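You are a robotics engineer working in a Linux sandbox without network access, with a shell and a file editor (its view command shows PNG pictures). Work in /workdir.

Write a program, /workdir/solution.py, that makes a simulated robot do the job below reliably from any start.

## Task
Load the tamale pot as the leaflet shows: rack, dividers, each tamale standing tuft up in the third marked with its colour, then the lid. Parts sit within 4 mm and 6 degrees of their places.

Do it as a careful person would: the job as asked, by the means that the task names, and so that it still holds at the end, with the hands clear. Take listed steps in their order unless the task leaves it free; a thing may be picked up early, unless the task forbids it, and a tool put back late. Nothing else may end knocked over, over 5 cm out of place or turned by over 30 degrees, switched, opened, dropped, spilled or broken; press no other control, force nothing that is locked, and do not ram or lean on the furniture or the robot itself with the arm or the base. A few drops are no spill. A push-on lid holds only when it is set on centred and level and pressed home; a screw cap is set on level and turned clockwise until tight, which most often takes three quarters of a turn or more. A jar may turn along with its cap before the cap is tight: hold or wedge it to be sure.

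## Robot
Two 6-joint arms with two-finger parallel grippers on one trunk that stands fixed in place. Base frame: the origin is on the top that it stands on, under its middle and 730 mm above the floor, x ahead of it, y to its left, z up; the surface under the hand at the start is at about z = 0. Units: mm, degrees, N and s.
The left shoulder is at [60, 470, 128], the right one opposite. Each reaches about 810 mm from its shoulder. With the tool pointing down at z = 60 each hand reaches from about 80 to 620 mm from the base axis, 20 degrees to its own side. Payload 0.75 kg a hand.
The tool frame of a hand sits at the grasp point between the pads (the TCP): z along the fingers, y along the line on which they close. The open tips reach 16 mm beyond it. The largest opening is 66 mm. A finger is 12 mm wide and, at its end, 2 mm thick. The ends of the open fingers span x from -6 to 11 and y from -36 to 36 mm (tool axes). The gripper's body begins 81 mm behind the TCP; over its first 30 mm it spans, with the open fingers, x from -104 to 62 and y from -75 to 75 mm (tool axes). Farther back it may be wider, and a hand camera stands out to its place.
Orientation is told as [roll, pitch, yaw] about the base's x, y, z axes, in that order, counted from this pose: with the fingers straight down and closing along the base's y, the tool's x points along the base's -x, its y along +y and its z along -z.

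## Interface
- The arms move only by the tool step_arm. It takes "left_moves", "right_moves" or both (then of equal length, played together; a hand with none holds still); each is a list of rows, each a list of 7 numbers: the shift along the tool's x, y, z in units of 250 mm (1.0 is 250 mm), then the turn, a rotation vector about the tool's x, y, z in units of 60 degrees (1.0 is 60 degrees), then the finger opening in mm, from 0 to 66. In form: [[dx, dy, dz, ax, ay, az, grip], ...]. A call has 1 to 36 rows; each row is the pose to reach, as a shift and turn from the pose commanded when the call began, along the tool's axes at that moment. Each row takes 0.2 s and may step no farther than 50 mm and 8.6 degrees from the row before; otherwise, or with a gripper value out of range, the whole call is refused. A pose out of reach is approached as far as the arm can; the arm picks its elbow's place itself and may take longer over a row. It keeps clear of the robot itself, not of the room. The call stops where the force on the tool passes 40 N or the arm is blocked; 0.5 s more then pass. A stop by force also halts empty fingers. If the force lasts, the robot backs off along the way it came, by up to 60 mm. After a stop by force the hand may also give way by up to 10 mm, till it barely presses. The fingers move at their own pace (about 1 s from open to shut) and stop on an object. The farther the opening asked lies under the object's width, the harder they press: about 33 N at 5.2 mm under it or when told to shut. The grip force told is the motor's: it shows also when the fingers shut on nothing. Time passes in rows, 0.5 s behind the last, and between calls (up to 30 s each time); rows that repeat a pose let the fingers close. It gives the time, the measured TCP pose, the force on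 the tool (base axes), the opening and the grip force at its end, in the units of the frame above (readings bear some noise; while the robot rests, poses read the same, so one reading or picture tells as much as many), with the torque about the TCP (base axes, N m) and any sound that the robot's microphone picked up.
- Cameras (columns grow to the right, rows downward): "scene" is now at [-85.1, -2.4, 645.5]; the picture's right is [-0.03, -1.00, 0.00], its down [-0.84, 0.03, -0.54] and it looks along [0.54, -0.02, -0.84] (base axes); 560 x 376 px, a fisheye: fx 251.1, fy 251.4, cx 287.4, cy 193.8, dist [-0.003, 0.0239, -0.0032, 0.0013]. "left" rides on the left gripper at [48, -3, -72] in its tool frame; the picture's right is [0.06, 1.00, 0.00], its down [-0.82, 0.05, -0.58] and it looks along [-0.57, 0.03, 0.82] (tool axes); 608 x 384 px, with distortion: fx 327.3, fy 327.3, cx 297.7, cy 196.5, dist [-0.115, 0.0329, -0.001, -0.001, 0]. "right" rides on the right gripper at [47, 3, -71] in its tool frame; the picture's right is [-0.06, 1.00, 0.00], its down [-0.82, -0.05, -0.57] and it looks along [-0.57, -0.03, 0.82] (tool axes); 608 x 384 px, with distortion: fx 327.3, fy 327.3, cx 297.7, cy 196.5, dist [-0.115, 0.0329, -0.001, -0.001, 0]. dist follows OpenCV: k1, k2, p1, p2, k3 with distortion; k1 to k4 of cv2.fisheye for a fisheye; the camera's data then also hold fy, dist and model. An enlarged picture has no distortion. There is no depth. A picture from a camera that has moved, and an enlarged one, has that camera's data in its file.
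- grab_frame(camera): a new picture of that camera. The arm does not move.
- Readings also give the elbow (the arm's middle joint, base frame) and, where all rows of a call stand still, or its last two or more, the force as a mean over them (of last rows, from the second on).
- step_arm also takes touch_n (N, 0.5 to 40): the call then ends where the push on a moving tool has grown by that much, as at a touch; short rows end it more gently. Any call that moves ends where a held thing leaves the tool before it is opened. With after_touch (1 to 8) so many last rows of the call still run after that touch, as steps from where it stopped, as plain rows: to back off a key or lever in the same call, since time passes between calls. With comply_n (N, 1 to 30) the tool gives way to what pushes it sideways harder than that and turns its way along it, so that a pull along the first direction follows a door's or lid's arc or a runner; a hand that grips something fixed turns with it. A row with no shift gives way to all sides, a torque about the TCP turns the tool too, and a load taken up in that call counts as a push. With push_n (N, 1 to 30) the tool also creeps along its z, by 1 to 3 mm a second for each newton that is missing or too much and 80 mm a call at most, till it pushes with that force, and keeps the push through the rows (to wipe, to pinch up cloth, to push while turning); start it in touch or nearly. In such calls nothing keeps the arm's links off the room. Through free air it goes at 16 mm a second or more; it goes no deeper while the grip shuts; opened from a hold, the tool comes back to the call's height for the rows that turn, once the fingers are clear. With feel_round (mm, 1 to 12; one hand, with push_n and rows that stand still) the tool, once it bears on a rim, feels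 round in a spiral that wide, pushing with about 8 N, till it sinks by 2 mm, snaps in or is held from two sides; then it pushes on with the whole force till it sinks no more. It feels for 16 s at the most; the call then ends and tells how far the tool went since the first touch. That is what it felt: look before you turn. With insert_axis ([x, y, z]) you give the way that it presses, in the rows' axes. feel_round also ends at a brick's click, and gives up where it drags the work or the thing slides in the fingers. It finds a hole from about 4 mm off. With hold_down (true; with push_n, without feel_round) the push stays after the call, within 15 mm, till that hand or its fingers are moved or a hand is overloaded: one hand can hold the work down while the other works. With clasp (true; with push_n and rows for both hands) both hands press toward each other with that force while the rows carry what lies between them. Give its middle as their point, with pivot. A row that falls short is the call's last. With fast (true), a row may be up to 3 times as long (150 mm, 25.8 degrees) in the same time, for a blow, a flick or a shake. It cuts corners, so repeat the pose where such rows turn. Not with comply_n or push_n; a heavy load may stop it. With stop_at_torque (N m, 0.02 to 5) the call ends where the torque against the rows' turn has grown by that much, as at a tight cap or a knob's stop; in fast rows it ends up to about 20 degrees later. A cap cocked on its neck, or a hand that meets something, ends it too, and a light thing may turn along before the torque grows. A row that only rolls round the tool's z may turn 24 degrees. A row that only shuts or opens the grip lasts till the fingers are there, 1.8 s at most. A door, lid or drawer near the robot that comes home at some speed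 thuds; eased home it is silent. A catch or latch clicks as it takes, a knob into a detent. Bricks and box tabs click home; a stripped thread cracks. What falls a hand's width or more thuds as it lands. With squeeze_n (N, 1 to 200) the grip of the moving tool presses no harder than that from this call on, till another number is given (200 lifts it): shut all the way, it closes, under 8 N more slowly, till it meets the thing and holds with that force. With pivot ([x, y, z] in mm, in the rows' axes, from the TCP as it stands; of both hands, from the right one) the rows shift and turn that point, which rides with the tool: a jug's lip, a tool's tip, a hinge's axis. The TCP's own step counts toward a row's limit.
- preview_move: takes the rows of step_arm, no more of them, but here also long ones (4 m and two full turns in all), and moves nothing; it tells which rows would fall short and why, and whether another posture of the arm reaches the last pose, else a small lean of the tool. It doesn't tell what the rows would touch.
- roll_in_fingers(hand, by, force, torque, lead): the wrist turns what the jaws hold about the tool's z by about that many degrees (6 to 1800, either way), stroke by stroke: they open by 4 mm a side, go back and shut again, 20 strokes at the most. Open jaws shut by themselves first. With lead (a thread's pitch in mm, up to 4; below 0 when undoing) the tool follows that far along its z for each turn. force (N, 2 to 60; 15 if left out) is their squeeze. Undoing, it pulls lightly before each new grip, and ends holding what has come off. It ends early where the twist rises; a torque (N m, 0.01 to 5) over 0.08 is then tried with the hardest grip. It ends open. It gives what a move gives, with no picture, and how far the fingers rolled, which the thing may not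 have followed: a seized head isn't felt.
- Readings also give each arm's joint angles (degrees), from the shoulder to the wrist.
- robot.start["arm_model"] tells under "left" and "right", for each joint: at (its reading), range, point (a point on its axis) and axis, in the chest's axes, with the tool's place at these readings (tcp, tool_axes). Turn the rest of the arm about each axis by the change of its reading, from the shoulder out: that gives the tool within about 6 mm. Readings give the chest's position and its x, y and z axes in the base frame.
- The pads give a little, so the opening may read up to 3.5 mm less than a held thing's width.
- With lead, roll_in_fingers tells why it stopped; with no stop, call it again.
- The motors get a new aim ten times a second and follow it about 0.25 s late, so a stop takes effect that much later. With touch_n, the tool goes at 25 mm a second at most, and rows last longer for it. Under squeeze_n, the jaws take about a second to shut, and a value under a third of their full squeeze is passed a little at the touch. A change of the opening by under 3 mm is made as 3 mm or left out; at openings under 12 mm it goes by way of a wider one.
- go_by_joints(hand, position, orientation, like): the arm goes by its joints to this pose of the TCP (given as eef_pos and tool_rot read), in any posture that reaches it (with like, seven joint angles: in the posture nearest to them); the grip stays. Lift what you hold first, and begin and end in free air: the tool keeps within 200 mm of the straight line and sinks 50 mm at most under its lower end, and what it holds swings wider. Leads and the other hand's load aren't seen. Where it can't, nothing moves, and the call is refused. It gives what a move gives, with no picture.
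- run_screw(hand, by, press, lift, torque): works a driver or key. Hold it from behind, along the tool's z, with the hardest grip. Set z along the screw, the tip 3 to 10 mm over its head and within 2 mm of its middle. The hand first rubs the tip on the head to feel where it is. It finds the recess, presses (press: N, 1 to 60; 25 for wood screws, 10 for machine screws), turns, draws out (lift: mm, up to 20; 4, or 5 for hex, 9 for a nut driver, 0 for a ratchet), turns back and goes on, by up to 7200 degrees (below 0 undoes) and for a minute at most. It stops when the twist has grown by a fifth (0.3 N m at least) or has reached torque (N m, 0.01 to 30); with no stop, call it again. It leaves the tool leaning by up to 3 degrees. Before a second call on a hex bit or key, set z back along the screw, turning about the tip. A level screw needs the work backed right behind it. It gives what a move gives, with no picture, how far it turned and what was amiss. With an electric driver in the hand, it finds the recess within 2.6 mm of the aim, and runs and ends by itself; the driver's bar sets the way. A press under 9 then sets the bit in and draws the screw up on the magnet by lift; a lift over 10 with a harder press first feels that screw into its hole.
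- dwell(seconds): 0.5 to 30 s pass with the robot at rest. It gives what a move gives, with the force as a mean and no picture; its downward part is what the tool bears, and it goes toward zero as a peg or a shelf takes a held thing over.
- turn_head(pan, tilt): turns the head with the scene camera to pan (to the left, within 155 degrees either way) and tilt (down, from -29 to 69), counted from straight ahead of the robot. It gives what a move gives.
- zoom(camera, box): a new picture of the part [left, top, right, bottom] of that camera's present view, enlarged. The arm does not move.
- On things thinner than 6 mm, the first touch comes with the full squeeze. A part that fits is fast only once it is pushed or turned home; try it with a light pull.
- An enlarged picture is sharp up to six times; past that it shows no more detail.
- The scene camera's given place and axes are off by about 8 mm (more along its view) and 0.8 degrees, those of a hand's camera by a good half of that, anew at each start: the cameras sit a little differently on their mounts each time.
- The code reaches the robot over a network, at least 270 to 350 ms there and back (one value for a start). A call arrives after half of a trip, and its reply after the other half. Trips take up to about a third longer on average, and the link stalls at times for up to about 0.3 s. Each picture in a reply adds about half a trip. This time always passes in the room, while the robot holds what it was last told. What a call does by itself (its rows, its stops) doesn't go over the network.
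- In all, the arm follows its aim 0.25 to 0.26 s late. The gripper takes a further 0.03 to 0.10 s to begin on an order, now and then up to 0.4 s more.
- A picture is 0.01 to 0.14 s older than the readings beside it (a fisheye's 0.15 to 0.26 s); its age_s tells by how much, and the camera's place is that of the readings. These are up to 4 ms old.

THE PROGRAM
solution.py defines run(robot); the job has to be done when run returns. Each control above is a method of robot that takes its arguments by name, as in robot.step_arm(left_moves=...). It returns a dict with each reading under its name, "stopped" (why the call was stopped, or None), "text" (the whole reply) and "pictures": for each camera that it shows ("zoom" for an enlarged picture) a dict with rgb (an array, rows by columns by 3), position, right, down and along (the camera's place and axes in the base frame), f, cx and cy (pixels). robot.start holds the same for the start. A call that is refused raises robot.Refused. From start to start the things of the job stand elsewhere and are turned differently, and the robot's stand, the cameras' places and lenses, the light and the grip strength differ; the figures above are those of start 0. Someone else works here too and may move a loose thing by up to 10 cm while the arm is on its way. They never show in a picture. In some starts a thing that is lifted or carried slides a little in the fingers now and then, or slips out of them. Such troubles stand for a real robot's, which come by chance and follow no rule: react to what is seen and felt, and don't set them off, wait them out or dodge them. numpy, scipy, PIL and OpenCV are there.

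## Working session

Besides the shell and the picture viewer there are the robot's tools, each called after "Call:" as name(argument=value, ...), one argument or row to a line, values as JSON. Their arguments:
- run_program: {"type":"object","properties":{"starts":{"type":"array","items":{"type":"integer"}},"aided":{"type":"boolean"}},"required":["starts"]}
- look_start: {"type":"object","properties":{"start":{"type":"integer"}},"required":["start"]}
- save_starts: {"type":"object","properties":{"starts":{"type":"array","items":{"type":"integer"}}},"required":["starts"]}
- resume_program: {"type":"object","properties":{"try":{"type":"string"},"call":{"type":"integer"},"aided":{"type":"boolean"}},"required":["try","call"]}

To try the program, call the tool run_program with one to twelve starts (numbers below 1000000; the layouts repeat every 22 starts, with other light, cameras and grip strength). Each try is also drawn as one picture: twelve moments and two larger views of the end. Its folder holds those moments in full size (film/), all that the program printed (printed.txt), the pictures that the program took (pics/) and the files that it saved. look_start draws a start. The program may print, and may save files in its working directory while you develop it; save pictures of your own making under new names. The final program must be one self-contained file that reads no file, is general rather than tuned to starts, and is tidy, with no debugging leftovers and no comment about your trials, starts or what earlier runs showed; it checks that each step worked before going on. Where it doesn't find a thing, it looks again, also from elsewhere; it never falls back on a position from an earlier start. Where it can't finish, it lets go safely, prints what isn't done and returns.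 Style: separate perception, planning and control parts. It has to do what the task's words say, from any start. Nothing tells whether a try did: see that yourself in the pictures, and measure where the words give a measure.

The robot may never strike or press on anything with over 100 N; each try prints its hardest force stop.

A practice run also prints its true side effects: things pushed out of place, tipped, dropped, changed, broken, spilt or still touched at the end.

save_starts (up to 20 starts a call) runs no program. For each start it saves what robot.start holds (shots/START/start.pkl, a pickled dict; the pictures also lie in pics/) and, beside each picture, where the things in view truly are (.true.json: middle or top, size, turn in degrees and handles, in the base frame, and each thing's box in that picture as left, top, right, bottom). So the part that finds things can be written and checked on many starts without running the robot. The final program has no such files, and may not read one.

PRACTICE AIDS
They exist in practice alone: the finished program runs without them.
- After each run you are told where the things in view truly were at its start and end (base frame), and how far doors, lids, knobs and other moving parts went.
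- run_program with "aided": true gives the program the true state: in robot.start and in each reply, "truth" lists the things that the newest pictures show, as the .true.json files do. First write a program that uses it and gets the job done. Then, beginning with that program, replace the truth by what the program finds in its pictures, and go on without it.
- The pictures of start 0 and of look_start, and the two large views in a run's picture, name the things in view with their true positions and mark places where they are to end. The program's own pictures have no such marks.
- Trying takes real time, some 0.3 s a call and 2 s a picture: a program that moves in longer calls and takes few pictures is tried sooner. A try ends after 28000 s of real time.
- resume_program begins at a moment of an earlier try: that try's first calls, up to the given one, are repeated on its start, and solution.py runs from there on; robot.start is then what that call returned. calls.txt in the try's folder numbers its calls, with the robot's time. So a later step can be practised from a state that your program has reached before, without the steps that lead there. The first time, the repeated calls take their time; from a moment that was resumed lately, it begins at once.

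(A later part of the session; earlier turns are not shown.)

```bash
cd /workdir && cat src/70_rig.py src/80_scout.py
```

```text
class Rig:
    """The arms and the eyes, and what is known of the work place."""

    def __init__(self, robot):
        start = robot.start
        chains = {hand: Chain(start["arm_model"][hand], np.array(start["chest position"])) for hand in HANDS}
        mounts = {hand: inv(read_pose(start, hand)) @ told_pose(start["pictures"][hand]) for hand in HANDS}
        self.calibration = Calibration(chains, mounts)
        self.arms = {hand: Arm(robot, hand, self.calibration) for hand in HANDS}
        self.eyes = Eyes(robot, self.calibration)
        self.world = World(fixed_solids([chain.shoulder for chain in chains.values()]))

    @property
    def chains(self):
        return {hand: arm.chain for hand, arm in self.arms.items()}

    def way(self, arm, goal):
        finder = Pathfinder(self.world.solids(), arm.chain, max(arm.width, arm.opening), arm.part, arm.grasp)
        return finder.way(arm.joints, goal)

    def travel(self, arm, goal):
        arm.anchor()
        legs = self.way(arm, goal)
        if legs is None:
            raise Trouble(f"the {arm.name} arm finds no free way")
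        for leg in legs:
            arm.follow(leg[1:], FAST)

    def park(self, but=None):
        """Bring the hands high to the sides, out of each other's way and out of the picture."""
        for hand, arm in self.arms.items():
            goal = shift(300, HANDS[hand] * 560, 340) @ pointing(HANDS[hand] * 20, 10)
            if arm is not but and norm(place_of(arm.pose - goal)) > 60:
                self.travel(arm, goal)

    def look(self, arm, point, heading, lean, spin, distance):
        """A picture of a point from a hand that stays above all things, or None where it cannot get."""
        side = HANDS[arm.name]
        tool = pointing(-side * heading, lean, -side * spin)
        goal = shift(point - apply(tool @ self.calibration.mount(arm.name), np.array([0, -0.3, 1]) * distance)) @ tool
        goal[2, 3] = max(goal[2, 3], 225)
        if arm.chain.slack(arm.chain.joints(goal)) < 0 or self.way(arm, goal) is None:
            return None
        self.park(but=arm)
        self.travel(arm, goal)
        return self.eyes.from_hand(arm)


# ======================================================================================
# The job: finding out how things stand
# ======================================================================================

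# Looks from a hand: heading, lean and spin of the tool, and the camera's distance.
MARK_LOOKS = ((60, 15, 0, 230), (60, 12, 65, 190), (60, 12, -65, 190), (85, 35, -20, 240), (35, 35, 20, 240),
              (60, 25, 0, 150), (60, 28, 100, 230), (60, 28, -100, 230))
INSIDE_LOOKS = ((60, 10, 75, 170), (60, 28, 0, 170), (60, 10, -75, 170))
TILES = grid([90, 290, 490], [-390, -130, 130, 390], [40])    # the middles of enlarged pictures of the table
BEHIND_POT = grid([140], [-50, 50], [30])                     # where the head's view is blocked
CORNERS = grid([520, 200], [-330, 330], [40])
# How far a part may be from where it is thought to be, along and about its own axes.
AT_REST = {"rack": [4, 4, 3, 2, 2, 2], "divider": [1.5, 3, 2, 1.5, 0.3, 1], "lid": [4, 4, 2.5, 1, 1, 0.1],
           "tamale": [4, 4, 2, 0.5, 0.5, 0.1], "lying": [2.5, 4, 4, 4, 1.5, 0.1]}
IN_HAND = {"rack": [3, 3, 3, 4, 4, 2], "divider": [4, 1.5, 4, 1.5, 4, 1], "lid": [3, 3, 3, 4, 4, 0.1],
           "tamale": [3, 3, 3, 4, 4, 0.1]}
IN_SEAT = {"rack": [3, 3, 3, 3, 3, 2], "divider": [2, 3, 3, 3, 3, 2], "lid": [3, 3, 3, 3, 3, 0.1],
           "tamale": [3, 3, 2, 3, 3, 0.1]}


class Scout:
    """Looks at the work place and keeps the knowledge of it up to date."""

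    def __init__(self, rig):
        self.rig, self.world, self.eyes, self.calibration = rig, rig.world, rig.eyes, rig.calibration

    def locate_pot(self):
        world = self.world
        orders = [dict(zip(COLOURS, (180, 60 * side, -60 * side))) for side in (1, -1)]
        for pan, tilt in ((0, 64), (0, 55), (25, 60), (-25, 60)):
            wide = self.eyes.overview(pan, tilt)
            pot, world.thirds = find_pot(wide, (330, 0), 250, np.arange(0, 360, 10), orders)
            if pot is not None:
                view = self.eyes.zoom(apply(pot, MARK_LEVEL * UP), 270)
                fit = self.sight_pot(view, pot, 30)
                if fit:
                    break
        else:
            raise Trouble("the pot is not to be seen")
        self.calibration.first_pot = upright([*place_of(fit.pose)[:2], BOARD_TOP], yaw_of(fit.pose))
        self.calibration.add(view, fit)
        world.pot = self.calibration.pot
        world.board = find_board(self.eyes.placed(wide), world.pot)
        world.seats = leaflet_seats(world.thirds)

    def sight_pot(self, view, guess, radius):
        """The pot's fit in a view whose own pose is in doubt, or None."""
        if radius:
            guess = find_pot(view, place_of(guess), radius, yaw_of(guess) + np.arange(-12, 13, 3), [self.world.thirds])[0]
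        fit = None if guess is None else fit_pot([view], guess, self.world.thirds, [20, 20, 20, 5, 5, 5], 8 if radius else 5)
        return fit if fit and fit.support > 30 else None

    def calibrate(self):
        """Look at the pot's marks with each hand from several postures. Gives the views."""
        views = []
        for arm in self.rig.arms.values():
            seen = 0
            for look in MARK_LOOKS:
                view = self.rig.look(arm, apply(self.world.pot, MARK_LEVEL * UP), *look)
                fit = view and self.sight_pot(view, self.calibration.pot, 0 if seen else 60)
                if fit:
                    seen += 1
                    self.calibration.add(view, fit)
                    views.append(view)
            if seen < 4:
                raise Trouble(f"the {arm.name} hand does not see the pot's marks")
        self.world.pot = self.calibration.pot
        return views

    def track_pot(self, search=False):
        """Follow the pot if it has shifted, or with `search` if it stands elsewhere. Gives the view used."""
        world = self.world
        guess = world.pot
        if search:
            yaws = yaw_of(world.pot) + np.arange(-45, 46, 3)
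            found = find_pot(self.eyes.zoom(apply(guess, MARK_LEVEL * UP), 460), place_of(guess), 130, yaws, [world.thirds])[0]
            guess = guess if found is None else found
        view = self.eyes.zoom(apply(guess, MARK_LEVEL * UP), 270)
        view.screens = [solid for part in world.parts if part.kind == "lid" for solid in part.solids]
        fit = fit_pot([view], guess, world.thirds, [3, 3, 0.05, 0.01, 0.01, 2], 5)
        if fit.support > 25:
            world.move_pot(fit.pose)
        elif not search:
            return self.track_pot(search=True)
        return view

    # ---- outside the pot

    def survey(self, hand_views=()):
        """Find the parts that are not in the pot: from the head, and those that are hidden from the hands."""
        world = self.world
        self.rig.park()
        world.board = find_board(self.eyes.placed(self.eyes.scene), self.calibration.pot)
        world.loose = [part for part in world.loose if world.in_pot(part.pose)]
        tiles = [self.eyes.zoom(middle, 380) for middle in TILES]
        self.find_metal_parts(list(zip(tiles, TILES)))
        self.find_tamales(tiles)
        self.find_tamales(tiles + [self.eyes.placed(view) for view in hand_views])
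        for point in (*(place_of(world.pot) + BEHIND_POT), *CORNERS):
            if not any(world.missing(seat.name) for seat in world.seats):
                break
            arm = self.rig.arms["left" if point[1] > 0 else "right"]
            heading = abs(bearing(point - arm.chain.shoulder))
            looks = [self.rig.look(arm, point, heading + swing, 25, spin, 260) for swing, spin in ((-10, 0), (15, 50))]
            views = list(filter(None, looks))
            self.find_metal_parts([(view, point) for view in views])
            self.find_tamales(tiles + views)

    def confirm(self, kind, guess, view, spread, screens=()):
        """Note a likely part if an enlarged picture bears it out, or else the hand's picture that showed it."""
        part = Part(kind, guess)
        for witness in [self.eyes.zoom(apply(guess, part.middle), 250)] + [view] * (view.camera != "scene"):
            part.pose = fit_part([witness], part, [guess], spread, 5, self.world.solids() + list(screens))
            if part.pose is not None and not self.world.in_pot(part.pose):
                self.world.loose.append(part)
                return True
        return False

    def find_metal_parts(self, sights):
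        """Add the rack, the lid and the dividers if they are missing. Each sight is a view and its middle."""
        world = self.world

        def likely(kind, search, least):
            found = [(score, (pose, view)) for view, middle in sights * bool(world.missing(kind))
                     for score, pose in search(view, shift(*middle[:2], BOARD_TOP))]
            return itertools.takewhile(lambda _: world.missing(kind), ranked(found, least))

        for pose, view in likely("rack", lambda view, near: [find_rack(view, raised(near, -3), 170, np.arange(0, 120, 4))], 0.05):
            self.confirm("rack", pose, view, [6, 6, 5, 5, 5, 3])
        for pose, view in likely("lid", lambda view, near: [find_lid(view, near, 170)], 0.6):
            self.confirm("lid", pose, view, [8, 8, 3, 3, 3, 0.1])
        for pose, view in likely("divider", lambda view, near: find_dividers(view, world.board, place_of(near), 145), 0.7):
            new = all(norm(place_of(pose - part.pose)) > 40 for part in world.loose) and not world.in_pot(pose)
            if new and self.confirm("divider", pose, view, [4, 4, 0.3, 2, 0.3, 1], [stand_solid(pose)]):
                world.stands = [stand for stand in world.stands if norm(place_of(stand - pose)) > 30] + [world.loose[-1].pose]

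    def find_tamales(self, views):
        """Add the missing tamales that the views show. Where two colours claim one, the likelier has it."""
        world, found = self.world, []
        for colour in COLOURS:
            wanted = world.missing(f"{colour} tamale")
            if wanted:
                poses = likely_rests(views, colour, world.pot, world.board)
                for other in world.tamales:
                    poses = poses[apart(poses, other.pose)]
                known = [other.pose for other in world.tamales if other.colour == colour]
                found += [(merit, Part("tamale", pose, colour))
                          for merit, pose in best_tamales(views, colour, poses, world.pot, resting_spread, known, wanted)]
        for part in ranked(found, 0):
            if all(apart(part.pose, other.pose) for other in world.tamales):
                world.loose.append(part)

    # ---- inside the pot

    def inspect(self):
        """See what is in the pot and whether it sits right. What does not is counted as loose."""
        world = self.world
        self.rig.park()
        world.loose = [part for part in world.loose if not world.in_pot(part.pose)]
        doubtful = [seat for seat in world.open_seats if seat.visits and world.missing(seat.name)]
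        due = [seat for seat in world.seats if seat.part or seat in doubtful]
        scene = self.track_pot(search=True)
        if not due or due[-1].kind == "lid" and self.examine(due.pop(), [scene]):
            return
        looks = [self.rig.look(self.rig.arms["right"], apply(world.pot, 110 * UP), *look) for look in INSIDE_LOOKS]
        for seat in due[len(due) > 1:]:
            self.examine(seat, [scene, *filter(None, looks)])

    def examine(self, seat, views):
        """Note whether a part is in its seat or askew near it. Gives whether it was seen at all."""
        world, place = self.world, self.world.pot @ seat.pose
        part, seat.part = Part(seat.kind, place, seat.colour), None
        part.pose = fit_part(views, part, near_seat(views[0], seat.kind, place), IN_SEAT[seat.kind], 6, world.solids())
        if part.pose is None:
            return False
        distance, angle = off_seat(part, place)
        if distance < (4 if seat.visits < 2 else 6) and angle < 6:
            seat.part = part
        else:
            world.loose.append(part)
        return True
```

```bash
cd /workdir && cat src/40_shapes.py src/45_plan.py
```

```text
# ======================================================================================
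# Planning: the shapes of the station, the parts and the arms
# ======================================================================================

def balls(middles, radius):
    return np.column_stack([middles, np.broadcast_to(radius, len(middles))])


def finger_edges(opening, depths):
    """Points on the long edges of both fingers in the tool frame, as [finger, edge, depth]."""
    half = np.interp(depths, [-62, -50, FINGERTIP], [20, 28, 5.75])
    middle = np.interp(depths, [-50, FINGERTIP], [0, 1.75])
    thickness = np.clip(1.5 + 0.43 * (15 - depths), 1.5, 29)
    return np.array([[np.column_stack([middle + edge * half, side * (opening / 2 + face * thickness), depths])
                      for edge, face in itertools.product((-1, 1), (0, 1))] for side in (-1, 1)])


def finger_balls(opening):
    edges = finger_edges(opening, np.r_[FINGERTIP:-28:-3.0, -31:-76:-8.0])
    return balls(np.concatenate([edges[:, 1::2].reshape(-1, 3), edges[:, ::2, ::2].reshape(-1, 3)]), 0)


GRIPPER_BALLS = np.concatenate([
    balls(grid([-8, 8], np.linspace(-63, 63, 9), [-88]), 15),          # the rail of the fingers
    balls([(49, 0, -84), (34, 0, -100)], 14),                          # the camera
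    balls(grid([-98, -75], [-9, 9], [-122, -112]), 22),                # the bracket opposite
    balls([(-45, 0, -115), (-12, 0, -122)], (22, 32)),
    balls(grid([0], [0], [-150, -175, -200]), 38)])                    # the wrist


def keep_outs(chain):
    """The room round an arm's foot and round the camera's pole into which the robot lets no hand go."""
    return [Solid(shift(chain.read_shoulder * [1, 1, 0]), 0, 96, outer=117),
            Solid(np.eye(4), 0, 58, outer=60), Solid(np.eye(4), 0, 700, outer=52)]


def forearm_balls(chain, joints):
    elbow, wrist, _ = chain.links(joints)
    return wrist[..., None, :] + np.linspace(0, 0.8, 6)[:, None] * (elbow - wrist)[..., None, :], np.full(6, 36.0)


def arm_clearance(solids, chain, joints, opening, load=None):
    """How far the forearm, the gripper and the spheres of a load in the tool frame stay from the solids."""
    tool, as_read, hand = chain.pose(joints), chain.as_read(joints), [GRIPPER_BALLS, finger_balls(opening)]
    checks = [(solids, tool, group) for group in hand + [load] * (load is not None)]
    checks += [(keep_outs(chain), as_read, group) for group in hand]
    gaps = [clearance(others, apply(poses, group[:, :3]), group[:, 3]) for others, poses, group in checks]
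    return np.min([*gaps, clearance(solids, *forearm_balls(chain, joints))], 0)


def fixed_solids(shoulders):
    """The table, the work place to its left, the chair to its right, the camera's pole and the feet of the arms."""
    solids = [Solid(np.eye(4), -100, 0, (2000, 2000)),
              Solid(shift(300, 1060, 0), 0, 280, (500, 400)), Solid(shift(780, -880, 0), 0, 280, (300, 300)),
              Solid(np.eye(4), 0, 25, outer=50), Solid(np.eye(4), 0, 700, outer=35)]
    for x, y, _ in shoulders:
        solids += [Solid(shift(x, y, 0), 0, high, outer=radius) for high, radius in ((10, 105), (50, 76), (170, 58))]
        solids.append(Solid(shift(x - 130, y, 0), 0, 75, (80, 50)))
    return solids


def station_solids(board, pot):
    """The board, the leaflet that leans behind it, and the pot with its handles and rails."""
    leaflet = board @ shift(BOARD_SIZE[0] / 2 + 3, 0, 0) @ turn("y", 19) @ shift(60, 0, 0)
    return [Solid(board, 0, BOARD_TOP, tuple(np.array(BOARD_SIZE) / 2)), Solid(leaflet, 0, 290, (60, 220)),
            Solid(pot, 0, POT_HEIGHT, outer=POT_OUTER, inner=POT_INNER), Solid(pot, 0, POT_FLOOR, outer=POT_OUTER),
            *(Solid(pot @ shift(0, side * 107, 0), 95, 125, (32, 15)) for side in (-1, 1)),
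            *(Solid(pot @ upright(polar(87.0, third), third), 0, RAIL_HEIGHT, (3, 5)) for third in THIRDS)]


def stand_solid(pose):
    """The stand of a divider."""
    return Solid(pose, 0, STAND_HEIGHT, (37, 12))


def holds(places, headings, leans):
    """Tool poses whose fingertips pinch at the given places of a part."""
    heading, lean = grid(headings, leans).T
    return (shift(places)[:, None] @ pointing(heading, lean) @ shift(-1, 0, -PINCH)).reshape(-1, 4, 4)


def disc_balls(radius, low, high):
    half = (high - low) / 2
    return balls(np.concatenate([polar(r, np.arange(0, 360, 10), low + half) for r in (radius - half, radius / 2)]), half)


@dataclass
class Shape:
    """What planning knows of a kind of part, in the part's own frame."""
    solids: list        # each as the arguments of a Solid after its pose
    balls: np.ndarray
    alike: np.ndarray   # turns that leave the part looking the same
    grasps: np.ndarray
    width: float        # where it is grasped
    squeeze: float
    slope: float = 0.12    # how much more than needed the line between the fingers may slope


ANY_TURN = turn("z", np.arange(0, 360, 10))
TAMALE_SOLIDS = [(0, 62, None, TAMALE_RADIUS), (62, 72, None, 16), (72, TAMALE_HEIGHT, None, 11.7)]
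TAMALE_BALLS = np.concatenate([balls(grid([0], [0], [20, 35, 50, 64, 88]), (19.5, 19.5, 19.5, 16, 12)),
                               balls(polar(12.0, np.arange(0, 360, 45), 5), 5)])
SHAPES = {
    "rack": Shape([(0, RACK_DECK - 2, None, RACK_RADIUS), (0, RACK_HEIGHT, None, HUB_RADIUS)],
                  disc_balls(RACK_RADIUS, 0, RACK_DECK), turn("z", THIRDS),
                  holds([(0, 0, RACK_HEIGHT - 14)], np.arange(0, 120, 10), np.arange(5, 36, 5)), 2 * HUB_RADIUS, 30),
    "divider": Shape([(0, DIVIDER_HEIGHT, (DIVIDER_LENGTH / 2, DIVIDER_THICKNESS / 2))],
                     balls(grid(np.linspace(-0.5, 0.5, 7) * DIVIDER_LENGTH, [0], np.linspace(0, DIVIDER_HEIGHT, 8)), 1),
                     turn("z", [0, 180]), holds(grid([-12, 0, 12], [0], [DIVIDER_HEIGHT - 14]), [0], np.arange(-40, 41, 5)),
                     DIVIDER_THICKNESS, 30),
    "tamale": Shape(TAMALE_SOLIDS, TAMALE_BALLS, ANY_TURN, holds([(0, 0, 90)], [0], np.arange(-10, 36, 5)), 21, 6),
    "lid": Shape([(0, 14, None, LID_RADIUS), (0, 22, None, 50), (0, LID_HEIGHT, None, KNOB_RADIUS)],
                 disc_balls(LID_RADIUS, 0, 16), ANY_TURN,
                 holds([(0, 0, KNOB_LOW + 5)], [0], np.arange(0, 36, 5)), 2 * KNOB_RADIUS, 30)}
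# A lying tamale is lifted by its body, or pulled along by its tuft.
BY_THE_BODY = replace(SHAPES["tamale"], width=2 * TAMALE_RADIUS, slope=0.4,
                      grasps=holds([(0, 0, 44)], [0], np.r_[-125:-39:5, 40:126:5]) @ shift(0, 0, 3))
BY_THE_TUFT = replace(SHAPES["tamale"], slope=0.6, grasps=holds([(0, 0, 90)], [0], np.r_[-130:-49:10, 50:131:10]))


@dataclass(eq=False)
class Part:
    kind: str
    pose: np.ndarray
    colour: str = None
    trail: tuple = ()    # the poses from which it has been taken

    @property
    def name(self):
        return f"{self.colour} {self.kind}" if self.colour else self.kind

    @property
    def lies(self):
        return self.kind == "tamale" and tilt_of(self.pose) > 45

    @property
    def shape(self):
        return BY_THE_BODY if self.lies else SHAPES[self.kind]

    @property
    def middle(self):
        return self.shape.solids[-1][1] / 2 * UP

    @property
    def solids(self):
        return [Solid(self.pose, *size) for size in self.shape.solids]


@dataclass(eq=False)
class Seat:
    """A place in the pot's frame, what belongs there, and the part that is there."""
    kind: str
    pose: np.ndarray
    colour: str = None
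    after: tuple = ()    # the seats to be filled before this one
    part: Part = None
    visits: int = 0

    name = Part.name


def leaflet_seats(thirds):
    """The places of the leaflet's steps. In each third the tamale next to the hub comes last."""
    deck = POT_FLOOR + RACK_DECK
    seats = [Seat("rack", shift(0, 0, POT_FLOOR))]
    seats += [Seat("divider", upright(polar(DIVIDER_SEAT, third, deck), third), after=tuple(seats)) for third in THIRDS]
    frame = tuple(seats)
    for colour in COLOURS:
        *outer, inner = (shift(polar(radius, thirds[colour] + angle, deck)) for radius, angle in TAMALE_SEATS)
        seats += [Seat("tamale", pose, colour, frame) for pose in outer]
        seats.append(Seat("tamale", inner, colour, frame + tuple(seats[-2:])))
    return seats + [Seat("lid", shift(0, 0, POT_HEIGHT - LID_SKIRT), after=tuple(seats))]


def off_seat(part, place):
    """How many millimetres and degrees a part is off its place."""
    error, period = inv(place) @ part.pose, 360 / len(part.shape.alike)
    return norm(apply(error, part.middle) - part.middle), max(tilt_of(error), abs(wrap(yaw_of(error), period)) * (period > 10))


@dataclass
class World:
    """All that is known of the work place."""
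    fixed: list
    pot: np.ndarray = None
    thirds: dict = None
    board: np.ndarray = None
    stands: list = field(default_factory=list)
    loose: list = field(default_factory=list)
    seats: list = field(default_factory=list)
    failed: list = field(default_factory=list)    # tool poses at which a grasp came to nothing

    @property
    def parts(self):
        return self.loose + [seat.part for seat in self.seats if seat.part]

    @property
    def tamales(self):
        return [part for part in self.parts if part.kind == "tamale"]

    @property
    def open_seats(self):
        return [seat for seat in self.seats if not seat.part and all(other.part for other in seat.after)]

    def solids(self, without=None):
        station = [] if self.board is None else station_solids(self.board, self.pot)
        return (self.fixed + station + list(map(stand_solid, self.stands))
                + [solid for part in self.parts if part is not without for solid in part.solids])

    def in_pot(self, pose):
        return norm(place_of(inv(self.pot) @ pose)[..., :2]) < POT_OUTER

    def missing(self, name):
        """How many parts of a name are neither in their seats nor known to be elsewhere."""
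        return sum(seat.name == name for seat in self.seats) - sum(part.name == name for part in self.parts)

    def move_pot(self, pose):
        for part in self.parts:
            if self.in_pot(part.pose):
                part.pose = pose @ inv(self.pot) @ part.pose
        self.pot = pose
# ======================================================================================
# Planning: grasps and ways
# ======================================================================================

STAND_OFF = 70.0     # from this far back along the fingers the hand comes in, and there it goes back to
WIDE, NARROW, SNUG = 24.0, 14.0, 9.0    # how much wider than a part the fingers open, by the room there is
EASY, FAIR = 6.5, 10.0    # a transfer that costs less ends the search for one of its kind, or of any kind


def raised(poses, height):
    return shift(0, 0, height) @ poses


def backed(poses, distance):
    return poses @ shift(0, 0, -np.asarray(distance, float))


def hover_height(world, pose):
    """How far above a resting pose a part hangs clear of the pot's rim or of the table."""
    rim = place_of(world.pot)[2] + POT_HEIGHT
    return np.where(world.in_pot(pose), np.maximum(rim + 10 - place_of(pose)[..., 2], 25), 35.0)


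def strain(solids, chain, tools, rise, opening):
    """How hard it is for an arm to come to each tool pose and to leave it; infinite if it cannot."""
    ways = np.stack([tools, raised(tools, 0.12 * rise), raised(tools, 0.3 * rise), raised(tools, rise),
                     backed(tools, 0.3 * STAND_OFF), backed(tools, STAND_OFF)], 1)
    joints = chain.joints(ways)
    slack = chain.slack(joints).min(1)
    able = (slack > 0) & (np.ptp(joints, axis=1).max(-1) < 70)
    costs = np.full(len(tools), np.inf)
    if able.any():
        gap = arm_clearance(solids, chain, joints[able].reshape(-1, 6), opening).reshape(able.sum(), -1).min(1)
        twist = ((joints[able, 0][:, [3, 5]] / [100, 140]) ** 2).sum(-1)
        costs[able] = np.where(gap > -1.5, 25 / (np.maximum(gap, -1.5) + 4) + 4 / (slack[able] + 2) + twist, np.inf)
    return costs


def easiest(solids, world, chain, poses, grasps, opening, slope):
    """For each grasp, the least strain with the part in any of the poses, and which pose that is."""
    tools = poses[:, None] @ grasps
    slopes = np.abs(tools[..., 2, 1])
    level = slopes < slopes.min() + slope
    rise = np.broadcast_to(hover_height(world, poses)[:, None], level.shape)
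    costs = np.full(level.shape, np.inf)
    costs[level] = strain(solids, chain, tools[level], rise[level], opening) + 4 * (slopes[level] - slopes.min())
    for failed in world.failed:
        near, alike = norm(place_of(tools - failed)) < 20, norm((tools - failed)[..., :3, 2]) < 0.2
        costs += near * (2 + 18 * alike)
    return costs.min(0), costs.argmin(0)


@dataclass
class Transfer:
    """One arm takes a part at `source` with a grasp and sets it down at `target`."""
    cost: float
    hand: str
    part: Part
    shape: Shape
    opening: float
    grasp: np.ndarray
    source: np.ndarray
    target: np.ndarray
    seat: Seat = None


def plan_transfer(world, chains, part, shape, targets, spare):
    """The easiest way to bring a part to one of the target poses, or None."""
    sources, targets = part.pose @ shape.alike, (targets[:, None] @ shape.alike).reshape(-1, 4, 4)
    opening, best = shape.width + (SNUG if world.in_pot(part.pose) else spare), None
    for hand, chain in chains.items() if len(targets) else ():
        taking, source = easiest(world.solids(), world, chain, sources, shape.grasps, opening, shape.slope)
        able = np.isfinite(taking)
        if able.any():
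            grasps = shape.grasps[able]
            leaving, target = easiest(world.solids(part), world, chain, targets, grasps, shape.width + SNUG, 0.12)
            costs = taking[able] + leaving + 2 * (spare < WIDE)
            k = costs.argmin()
            if costs[k] < (best.cost if best else np.inf):
                best = Transfer(costs[k], hand, part, shape, opening, grasps[k], sources[source[able][k]], targets[target[k]])
    return best


def retarget(world, chain, plan, grasp):
    """The easiest of the alike target poses with a grasp that has changed on the way, or None."""
    targets = plan.target @ plan.shape.alike
    costs, which = easiest(world.solids(), world, chain, targets, grasp[None], plan.shape.width + SNUG, 0.12)
    return targets[which[0]] if np.isfinite(costs[0]) else None


def roomiest(world, chains, part, places, most):
    """Of places for the middle of a part, a few that have room round them and are easy to reach."""
    solids = [solid for solid in world.solids(part) if solid.bounds[1][2] > BOARD_TOP + 1]
    solids += [solid for chain in chains.values() for solid in keep_outs(chain)]
    room = np.min([solid.distance(places * [1, 1, 0] + 25 * UP) for solid in solids], 0)
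    reach = np.min([np.abs(norm(places - chain.shoulder) - 330) for chain in chains.values()], 0)
    merit = np.minimum(room, 110) - 0.1 * reach - 0.05 * norm(places - place_of(part.pose))
    merit[(room < 50) | world.in_pot(shift(places))] = -np.inf
    chosen = []
    while len(chosen) < most and np.isfinite(merit.max(initial=-np.inf)):
        chosen.append(places[merit.argmax()])
        merit[norm(places - chosen[-1]) < 70] = -np.inf
    return np.reshape(chosen, (-1, 3))


def free_spots(world, chains, part):
    """Level places on the board or the table where a tamale can be set down."""
    places = grid(np.arange(130, 480, 20), np.arange(-480, 481, 20), [0])
    places = places[(np.abs(beyond_board(world.board, places)) > 35) & (np.abs(places[:, 1] - part.pose[1, 3]) < 280)]
    places[:, 2] = ground(world.board, places)
    return shift(roomiest(world, chains, part, places, 5))


def pull_targets(world, chains, part):
    """Poses with more room to which a lying tamale can be pulled in a straight line."""
    middle, spheres = apply(part.pose, TAMALE_HEIGHT / 2 * UP), part.shape.balls
    steps = polar(*grid([60, 100], np.arange(0, 360, 20)).T)
    swept = apply(shift(np.linspace(0, 1, 12)[:, None, None] * steps + 6 * UP) @ part.pose, spheres[:, :3])
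    gaps = clearance(world.solids(part), swept.reshape(-1, len(spheres), 3), spheres[:, 3]).reshape(12, -1)
    ends = (middle + steps)[gaps.min(0) > min(gaps[0, 0], 3) - 1]
    ends = ends[(np.abs(ends[:, 1]) < 490) & (ends[:, 0] > 0) & (ground(world.board, ends) == ground(world.board, middle))]
    return shift(roomiest(world, chains, part, ends, 3) - middle) @ part.pose


def loadings(world, chains, parts, spare):
    """Transfers that bring one of the parts straight into its seat."""
    for part, seat in itertools.product(parts, world.open_seats):
        if part.name == seat.name and not part.lies:
            plan = plan_transfer(world, chains, part, part.shape, (world.pot @ seat.pose)[None], spare)
            if plan:
                yield replace(plan, seat=seat)


def lay_targets(world, chains, part, spots):
    """Poses in which a tamale can be laid on one of the spots such that it is easy to stand up."""
    laid = turn("z", np.arange(90, 271, 30)) @ shift(-TAMALE_HEIGHT / 2, 0, TAMALE_RADIUS) @ turn("y", 90)
    targets = []
    for spot, pose in itertools.product(spots, laid):
        moved = replace(part, pose=spot @ pose)
        after = replace(world, loose=[moved if other is part else other for other in world.loose])
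        plan = plan_transfer(after, chains, moved, BY_THE_BODY, spot[None], WIDE)
        if plan and plan.cost < EASY:
            targets.append(moved.pose)
    return np.reshape(targets, (-1, 4, 4))


def detours(world, chains, parts, spare):
    """Transfers that stand a tamale up, lay it down handier, or pull it into the open."""

    def ways(part):
        spots = free_spots(world, chains, part)
        yield part.shape, spots, 0
        if part.lies:
            yield BY_THE_BODY, lay_targets(world, chains, part, spots[:3]), 3
        if part.lies and not world.in_pot(part.pose):
            yield BY_THE_TUFT, pull_targets(world, chains, part), 2

    for part in parts:
        for shape, targets, extra in ways(part):
            for former in (part.pose, *part.trail):
                targets = targets[apart(targets, former) | (targets[:, :3, 2] @ former[:3, 2] < 0.9)]
            plan = plan_transfer(world, chains, part, shape, targets, spare)
            if plan:
                yield replace(plan, cost=plan.cost + extra)


def cheapest(plans, enough):
    best = None
    for plan in plans:
        if best is None or plan.cost < best.cost:
            best = plan
        if best.cost < enough:
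            break
    return best


def best_transfer(world, chains):
    """What is best moved next, or None. What has gone astray in the pot comes first."""
    kinds = {seat.kind for seat in world.open_seats}
    parts = [part for part in world.loose if world.in_pot(part.pose)] or [part for part in world.loose if part.kind in kinds]
    parts.sort(key=lambda part: (part.lies, -norm(place_of(part.pose) - place_of(world.pot)) * (part.kind == "divider")))
    tamales = [part for part in parts if part.kind == "tamale"]
    searches = (cheapest(search(world, chains, some, spare), enough)
                for search, some, enough in ((loadings, parts, EASY), (detours, tamales, FAIR)) for spare in (WIDE, NARROW))
    return cheapest(filter(None, searches), FAIR)


def straight_way(chain, first, last):
    """Joint angles that take the tool straight from one pose to another."""
    step = to_step(inv(first) @ last)
    return chain.joints(blend(first, last, np.linspace(0, 1, 3 + int(max(norm(step[:3]) / 6, norm(step[3:]) / 2)))))


def arched_way(chain, first, last, arch, upward):
    """Joint angles between two postures, the shoulder leaning back by `arch` in the middle.

    `upward`, a direction in the tool frame, is kept from swaying on the way.
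    """
    shares = np.linspace(0, 1, 4 + int(np.abs(last - first).max() / 2.5 + arch))[:, None]
    line = first + shares * (last - first)
    _, wrist, tool = chain.links(line)
    arched = chain.links(line - arch * np.sin(np.pi * shares) * [0, 1, 0, 0, 0, 0])[1]
    sway = np.zeros((len(line), 3))
    if upward is not None:
        now = tool[:, :3, :3] @ upward
        wanted = unit(now[0] + shares * (now[-1] - now[0]))
        sway = unit(np.cross(now, wanted)) * np.degrees(np.arccos(np.clip((now * wanted).sum(-1), -1, 1)))[:, None]
    return chain.joints(from_step(np.hstack([arched, sway])) @ shift(-wrist) @ tool)


@dataclass
class Exit:
    """Straight legs of joint angles that lead from a pose into the open, and the room where they end."""
    legs: list
    end: np.ndarray
    room: float
    cost: float = 0.0


class Pathfinder:
    """Finds ways among solids for an arm and what it holds: out into the open, across, and in again."""

    def __init__(self, solids, chain, opening, part=None, grasp=None):
        self.solids, self.chain, self.opening = solids, chain, opening
        self.load = part and balls(apply(inv(grasp), part.shape.balls[:, :3]), part.shape.balls[:, 3])
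        self.upward = grasp[2, :3] if part and not part.lies else None

    def gaps(self, way):
        slack = self.chain.slack(way)
        if slack.min() > min(slack[[0, -1]].min(), 0) - 3 and np.abs(np.diff(way, axis=0)).max() < 15:
            return arm_clearance(self.solids, self.chain, way, self.opening, self.load)
        return np.full(len(way), -np.inf)

    def extended(self, exit_, step):
        """An exit that goes on by a step, or None if that is out of reach or makes things tighter."""
        pose = self.chain.pose(exit_.end)
        way = straight_way(self.chain, pose, shift(step) @ pose)
        room = self.gaps(way)
        if not np.isfinite(room[0]) or room.min() < min(room[0], 2) - 2 or self.chain.slack(way[-1]) < 0:
            return None
        return Exit(exit_.legs + [way], way[-1], room[-1], exit_.cost + 30 + norm(step))

    def columns(self, foot):
        """An exit, and those that go on from it straight up."""
        return [foot, *itertools.takewhile(bool, (self.extended(foot, height * UP) for height in (30, 60, 95, 130, 170)))]

    def exits(self, joints, sideways):
        here = Exit([], joints, self.gaps(np.array([joints] * 2))[0])
        steps = polar(*grid([40, 80], np.arange(0, 360, 45), [10]).T) if sideways else ()
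        aside = [self.columns(foot) for foot in filter(None, (self.extended(here, step) for step in steps))]
        aside.sort(key=lambda column: -sum(exit_.room for exit_ in column))
        return [exit_ for column in [self.columns(here), *aside[:2]] for exit_ in column]

    def join(self, outs, ins):
        options = sorted(itertools.product(outs, ins, (0, 10, 20, 35)),
                         key=lambda option: option[0].cost + option[1].cost + 5 * option[2])
        tried = {}
        for margin, at_ends in ((24, 18), (18, 9), (9, 5), (3, 1)):
            for index, (first, last, arch) in enumerate(options):
                if min(first.room, last.room) < at_ends:
                    continue
                if index not in tried:
                    across = arched_way(self.chain, first.end, last.end, arch, self.upward)
                    tried[index] = across, self.gaps(across)
                across, room = tried[index]
                tcp = place_of(self.chain.pose(across))
                from_ends = np.minimum(norm(tcp - tcp[0]), norm(tcp - tcp[-1]))
                if (room > np.minimum(at_ends - 1 + 0.1 * from_ends, margin)).all():
                    return first.legs + [across] + [leg[::-1] for leg in last.legs[::-1]]
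        return None

    def way(self, joints, goal):
        """Legs of joint angles from a posture to a tool pose, or None."""
        goal = self.chain.joints(goal)
        ways = (self.join(self.exits(joints, first), self.exits(goal, last))
                for first, last in ((False, False), (True, False), (False, True)))
        return next(filter(None, ways), None)


def next_transfer(world, chains):
    """The best transfer for which there is a way to carry the part, or None."""
    for _ in range(6):
        plan = best_transfer(world, chains)
        if plan is None or plan.shape is BY_THE_TUFT:
            return plan
        chain = chains[plan.hand]
        first, last = (raised(pose, hover_height(world, pose)) @ plan.grasp for pose in (plan.source, plan.target))
        if Pathfinder(world.solids(plan.part), chain, plan.shape.width, plan.part, plan.grasp).way(chain.joints(first), last):
            return plan
        world.failed.append(plan.source @ plan.grasp)
    return None
```

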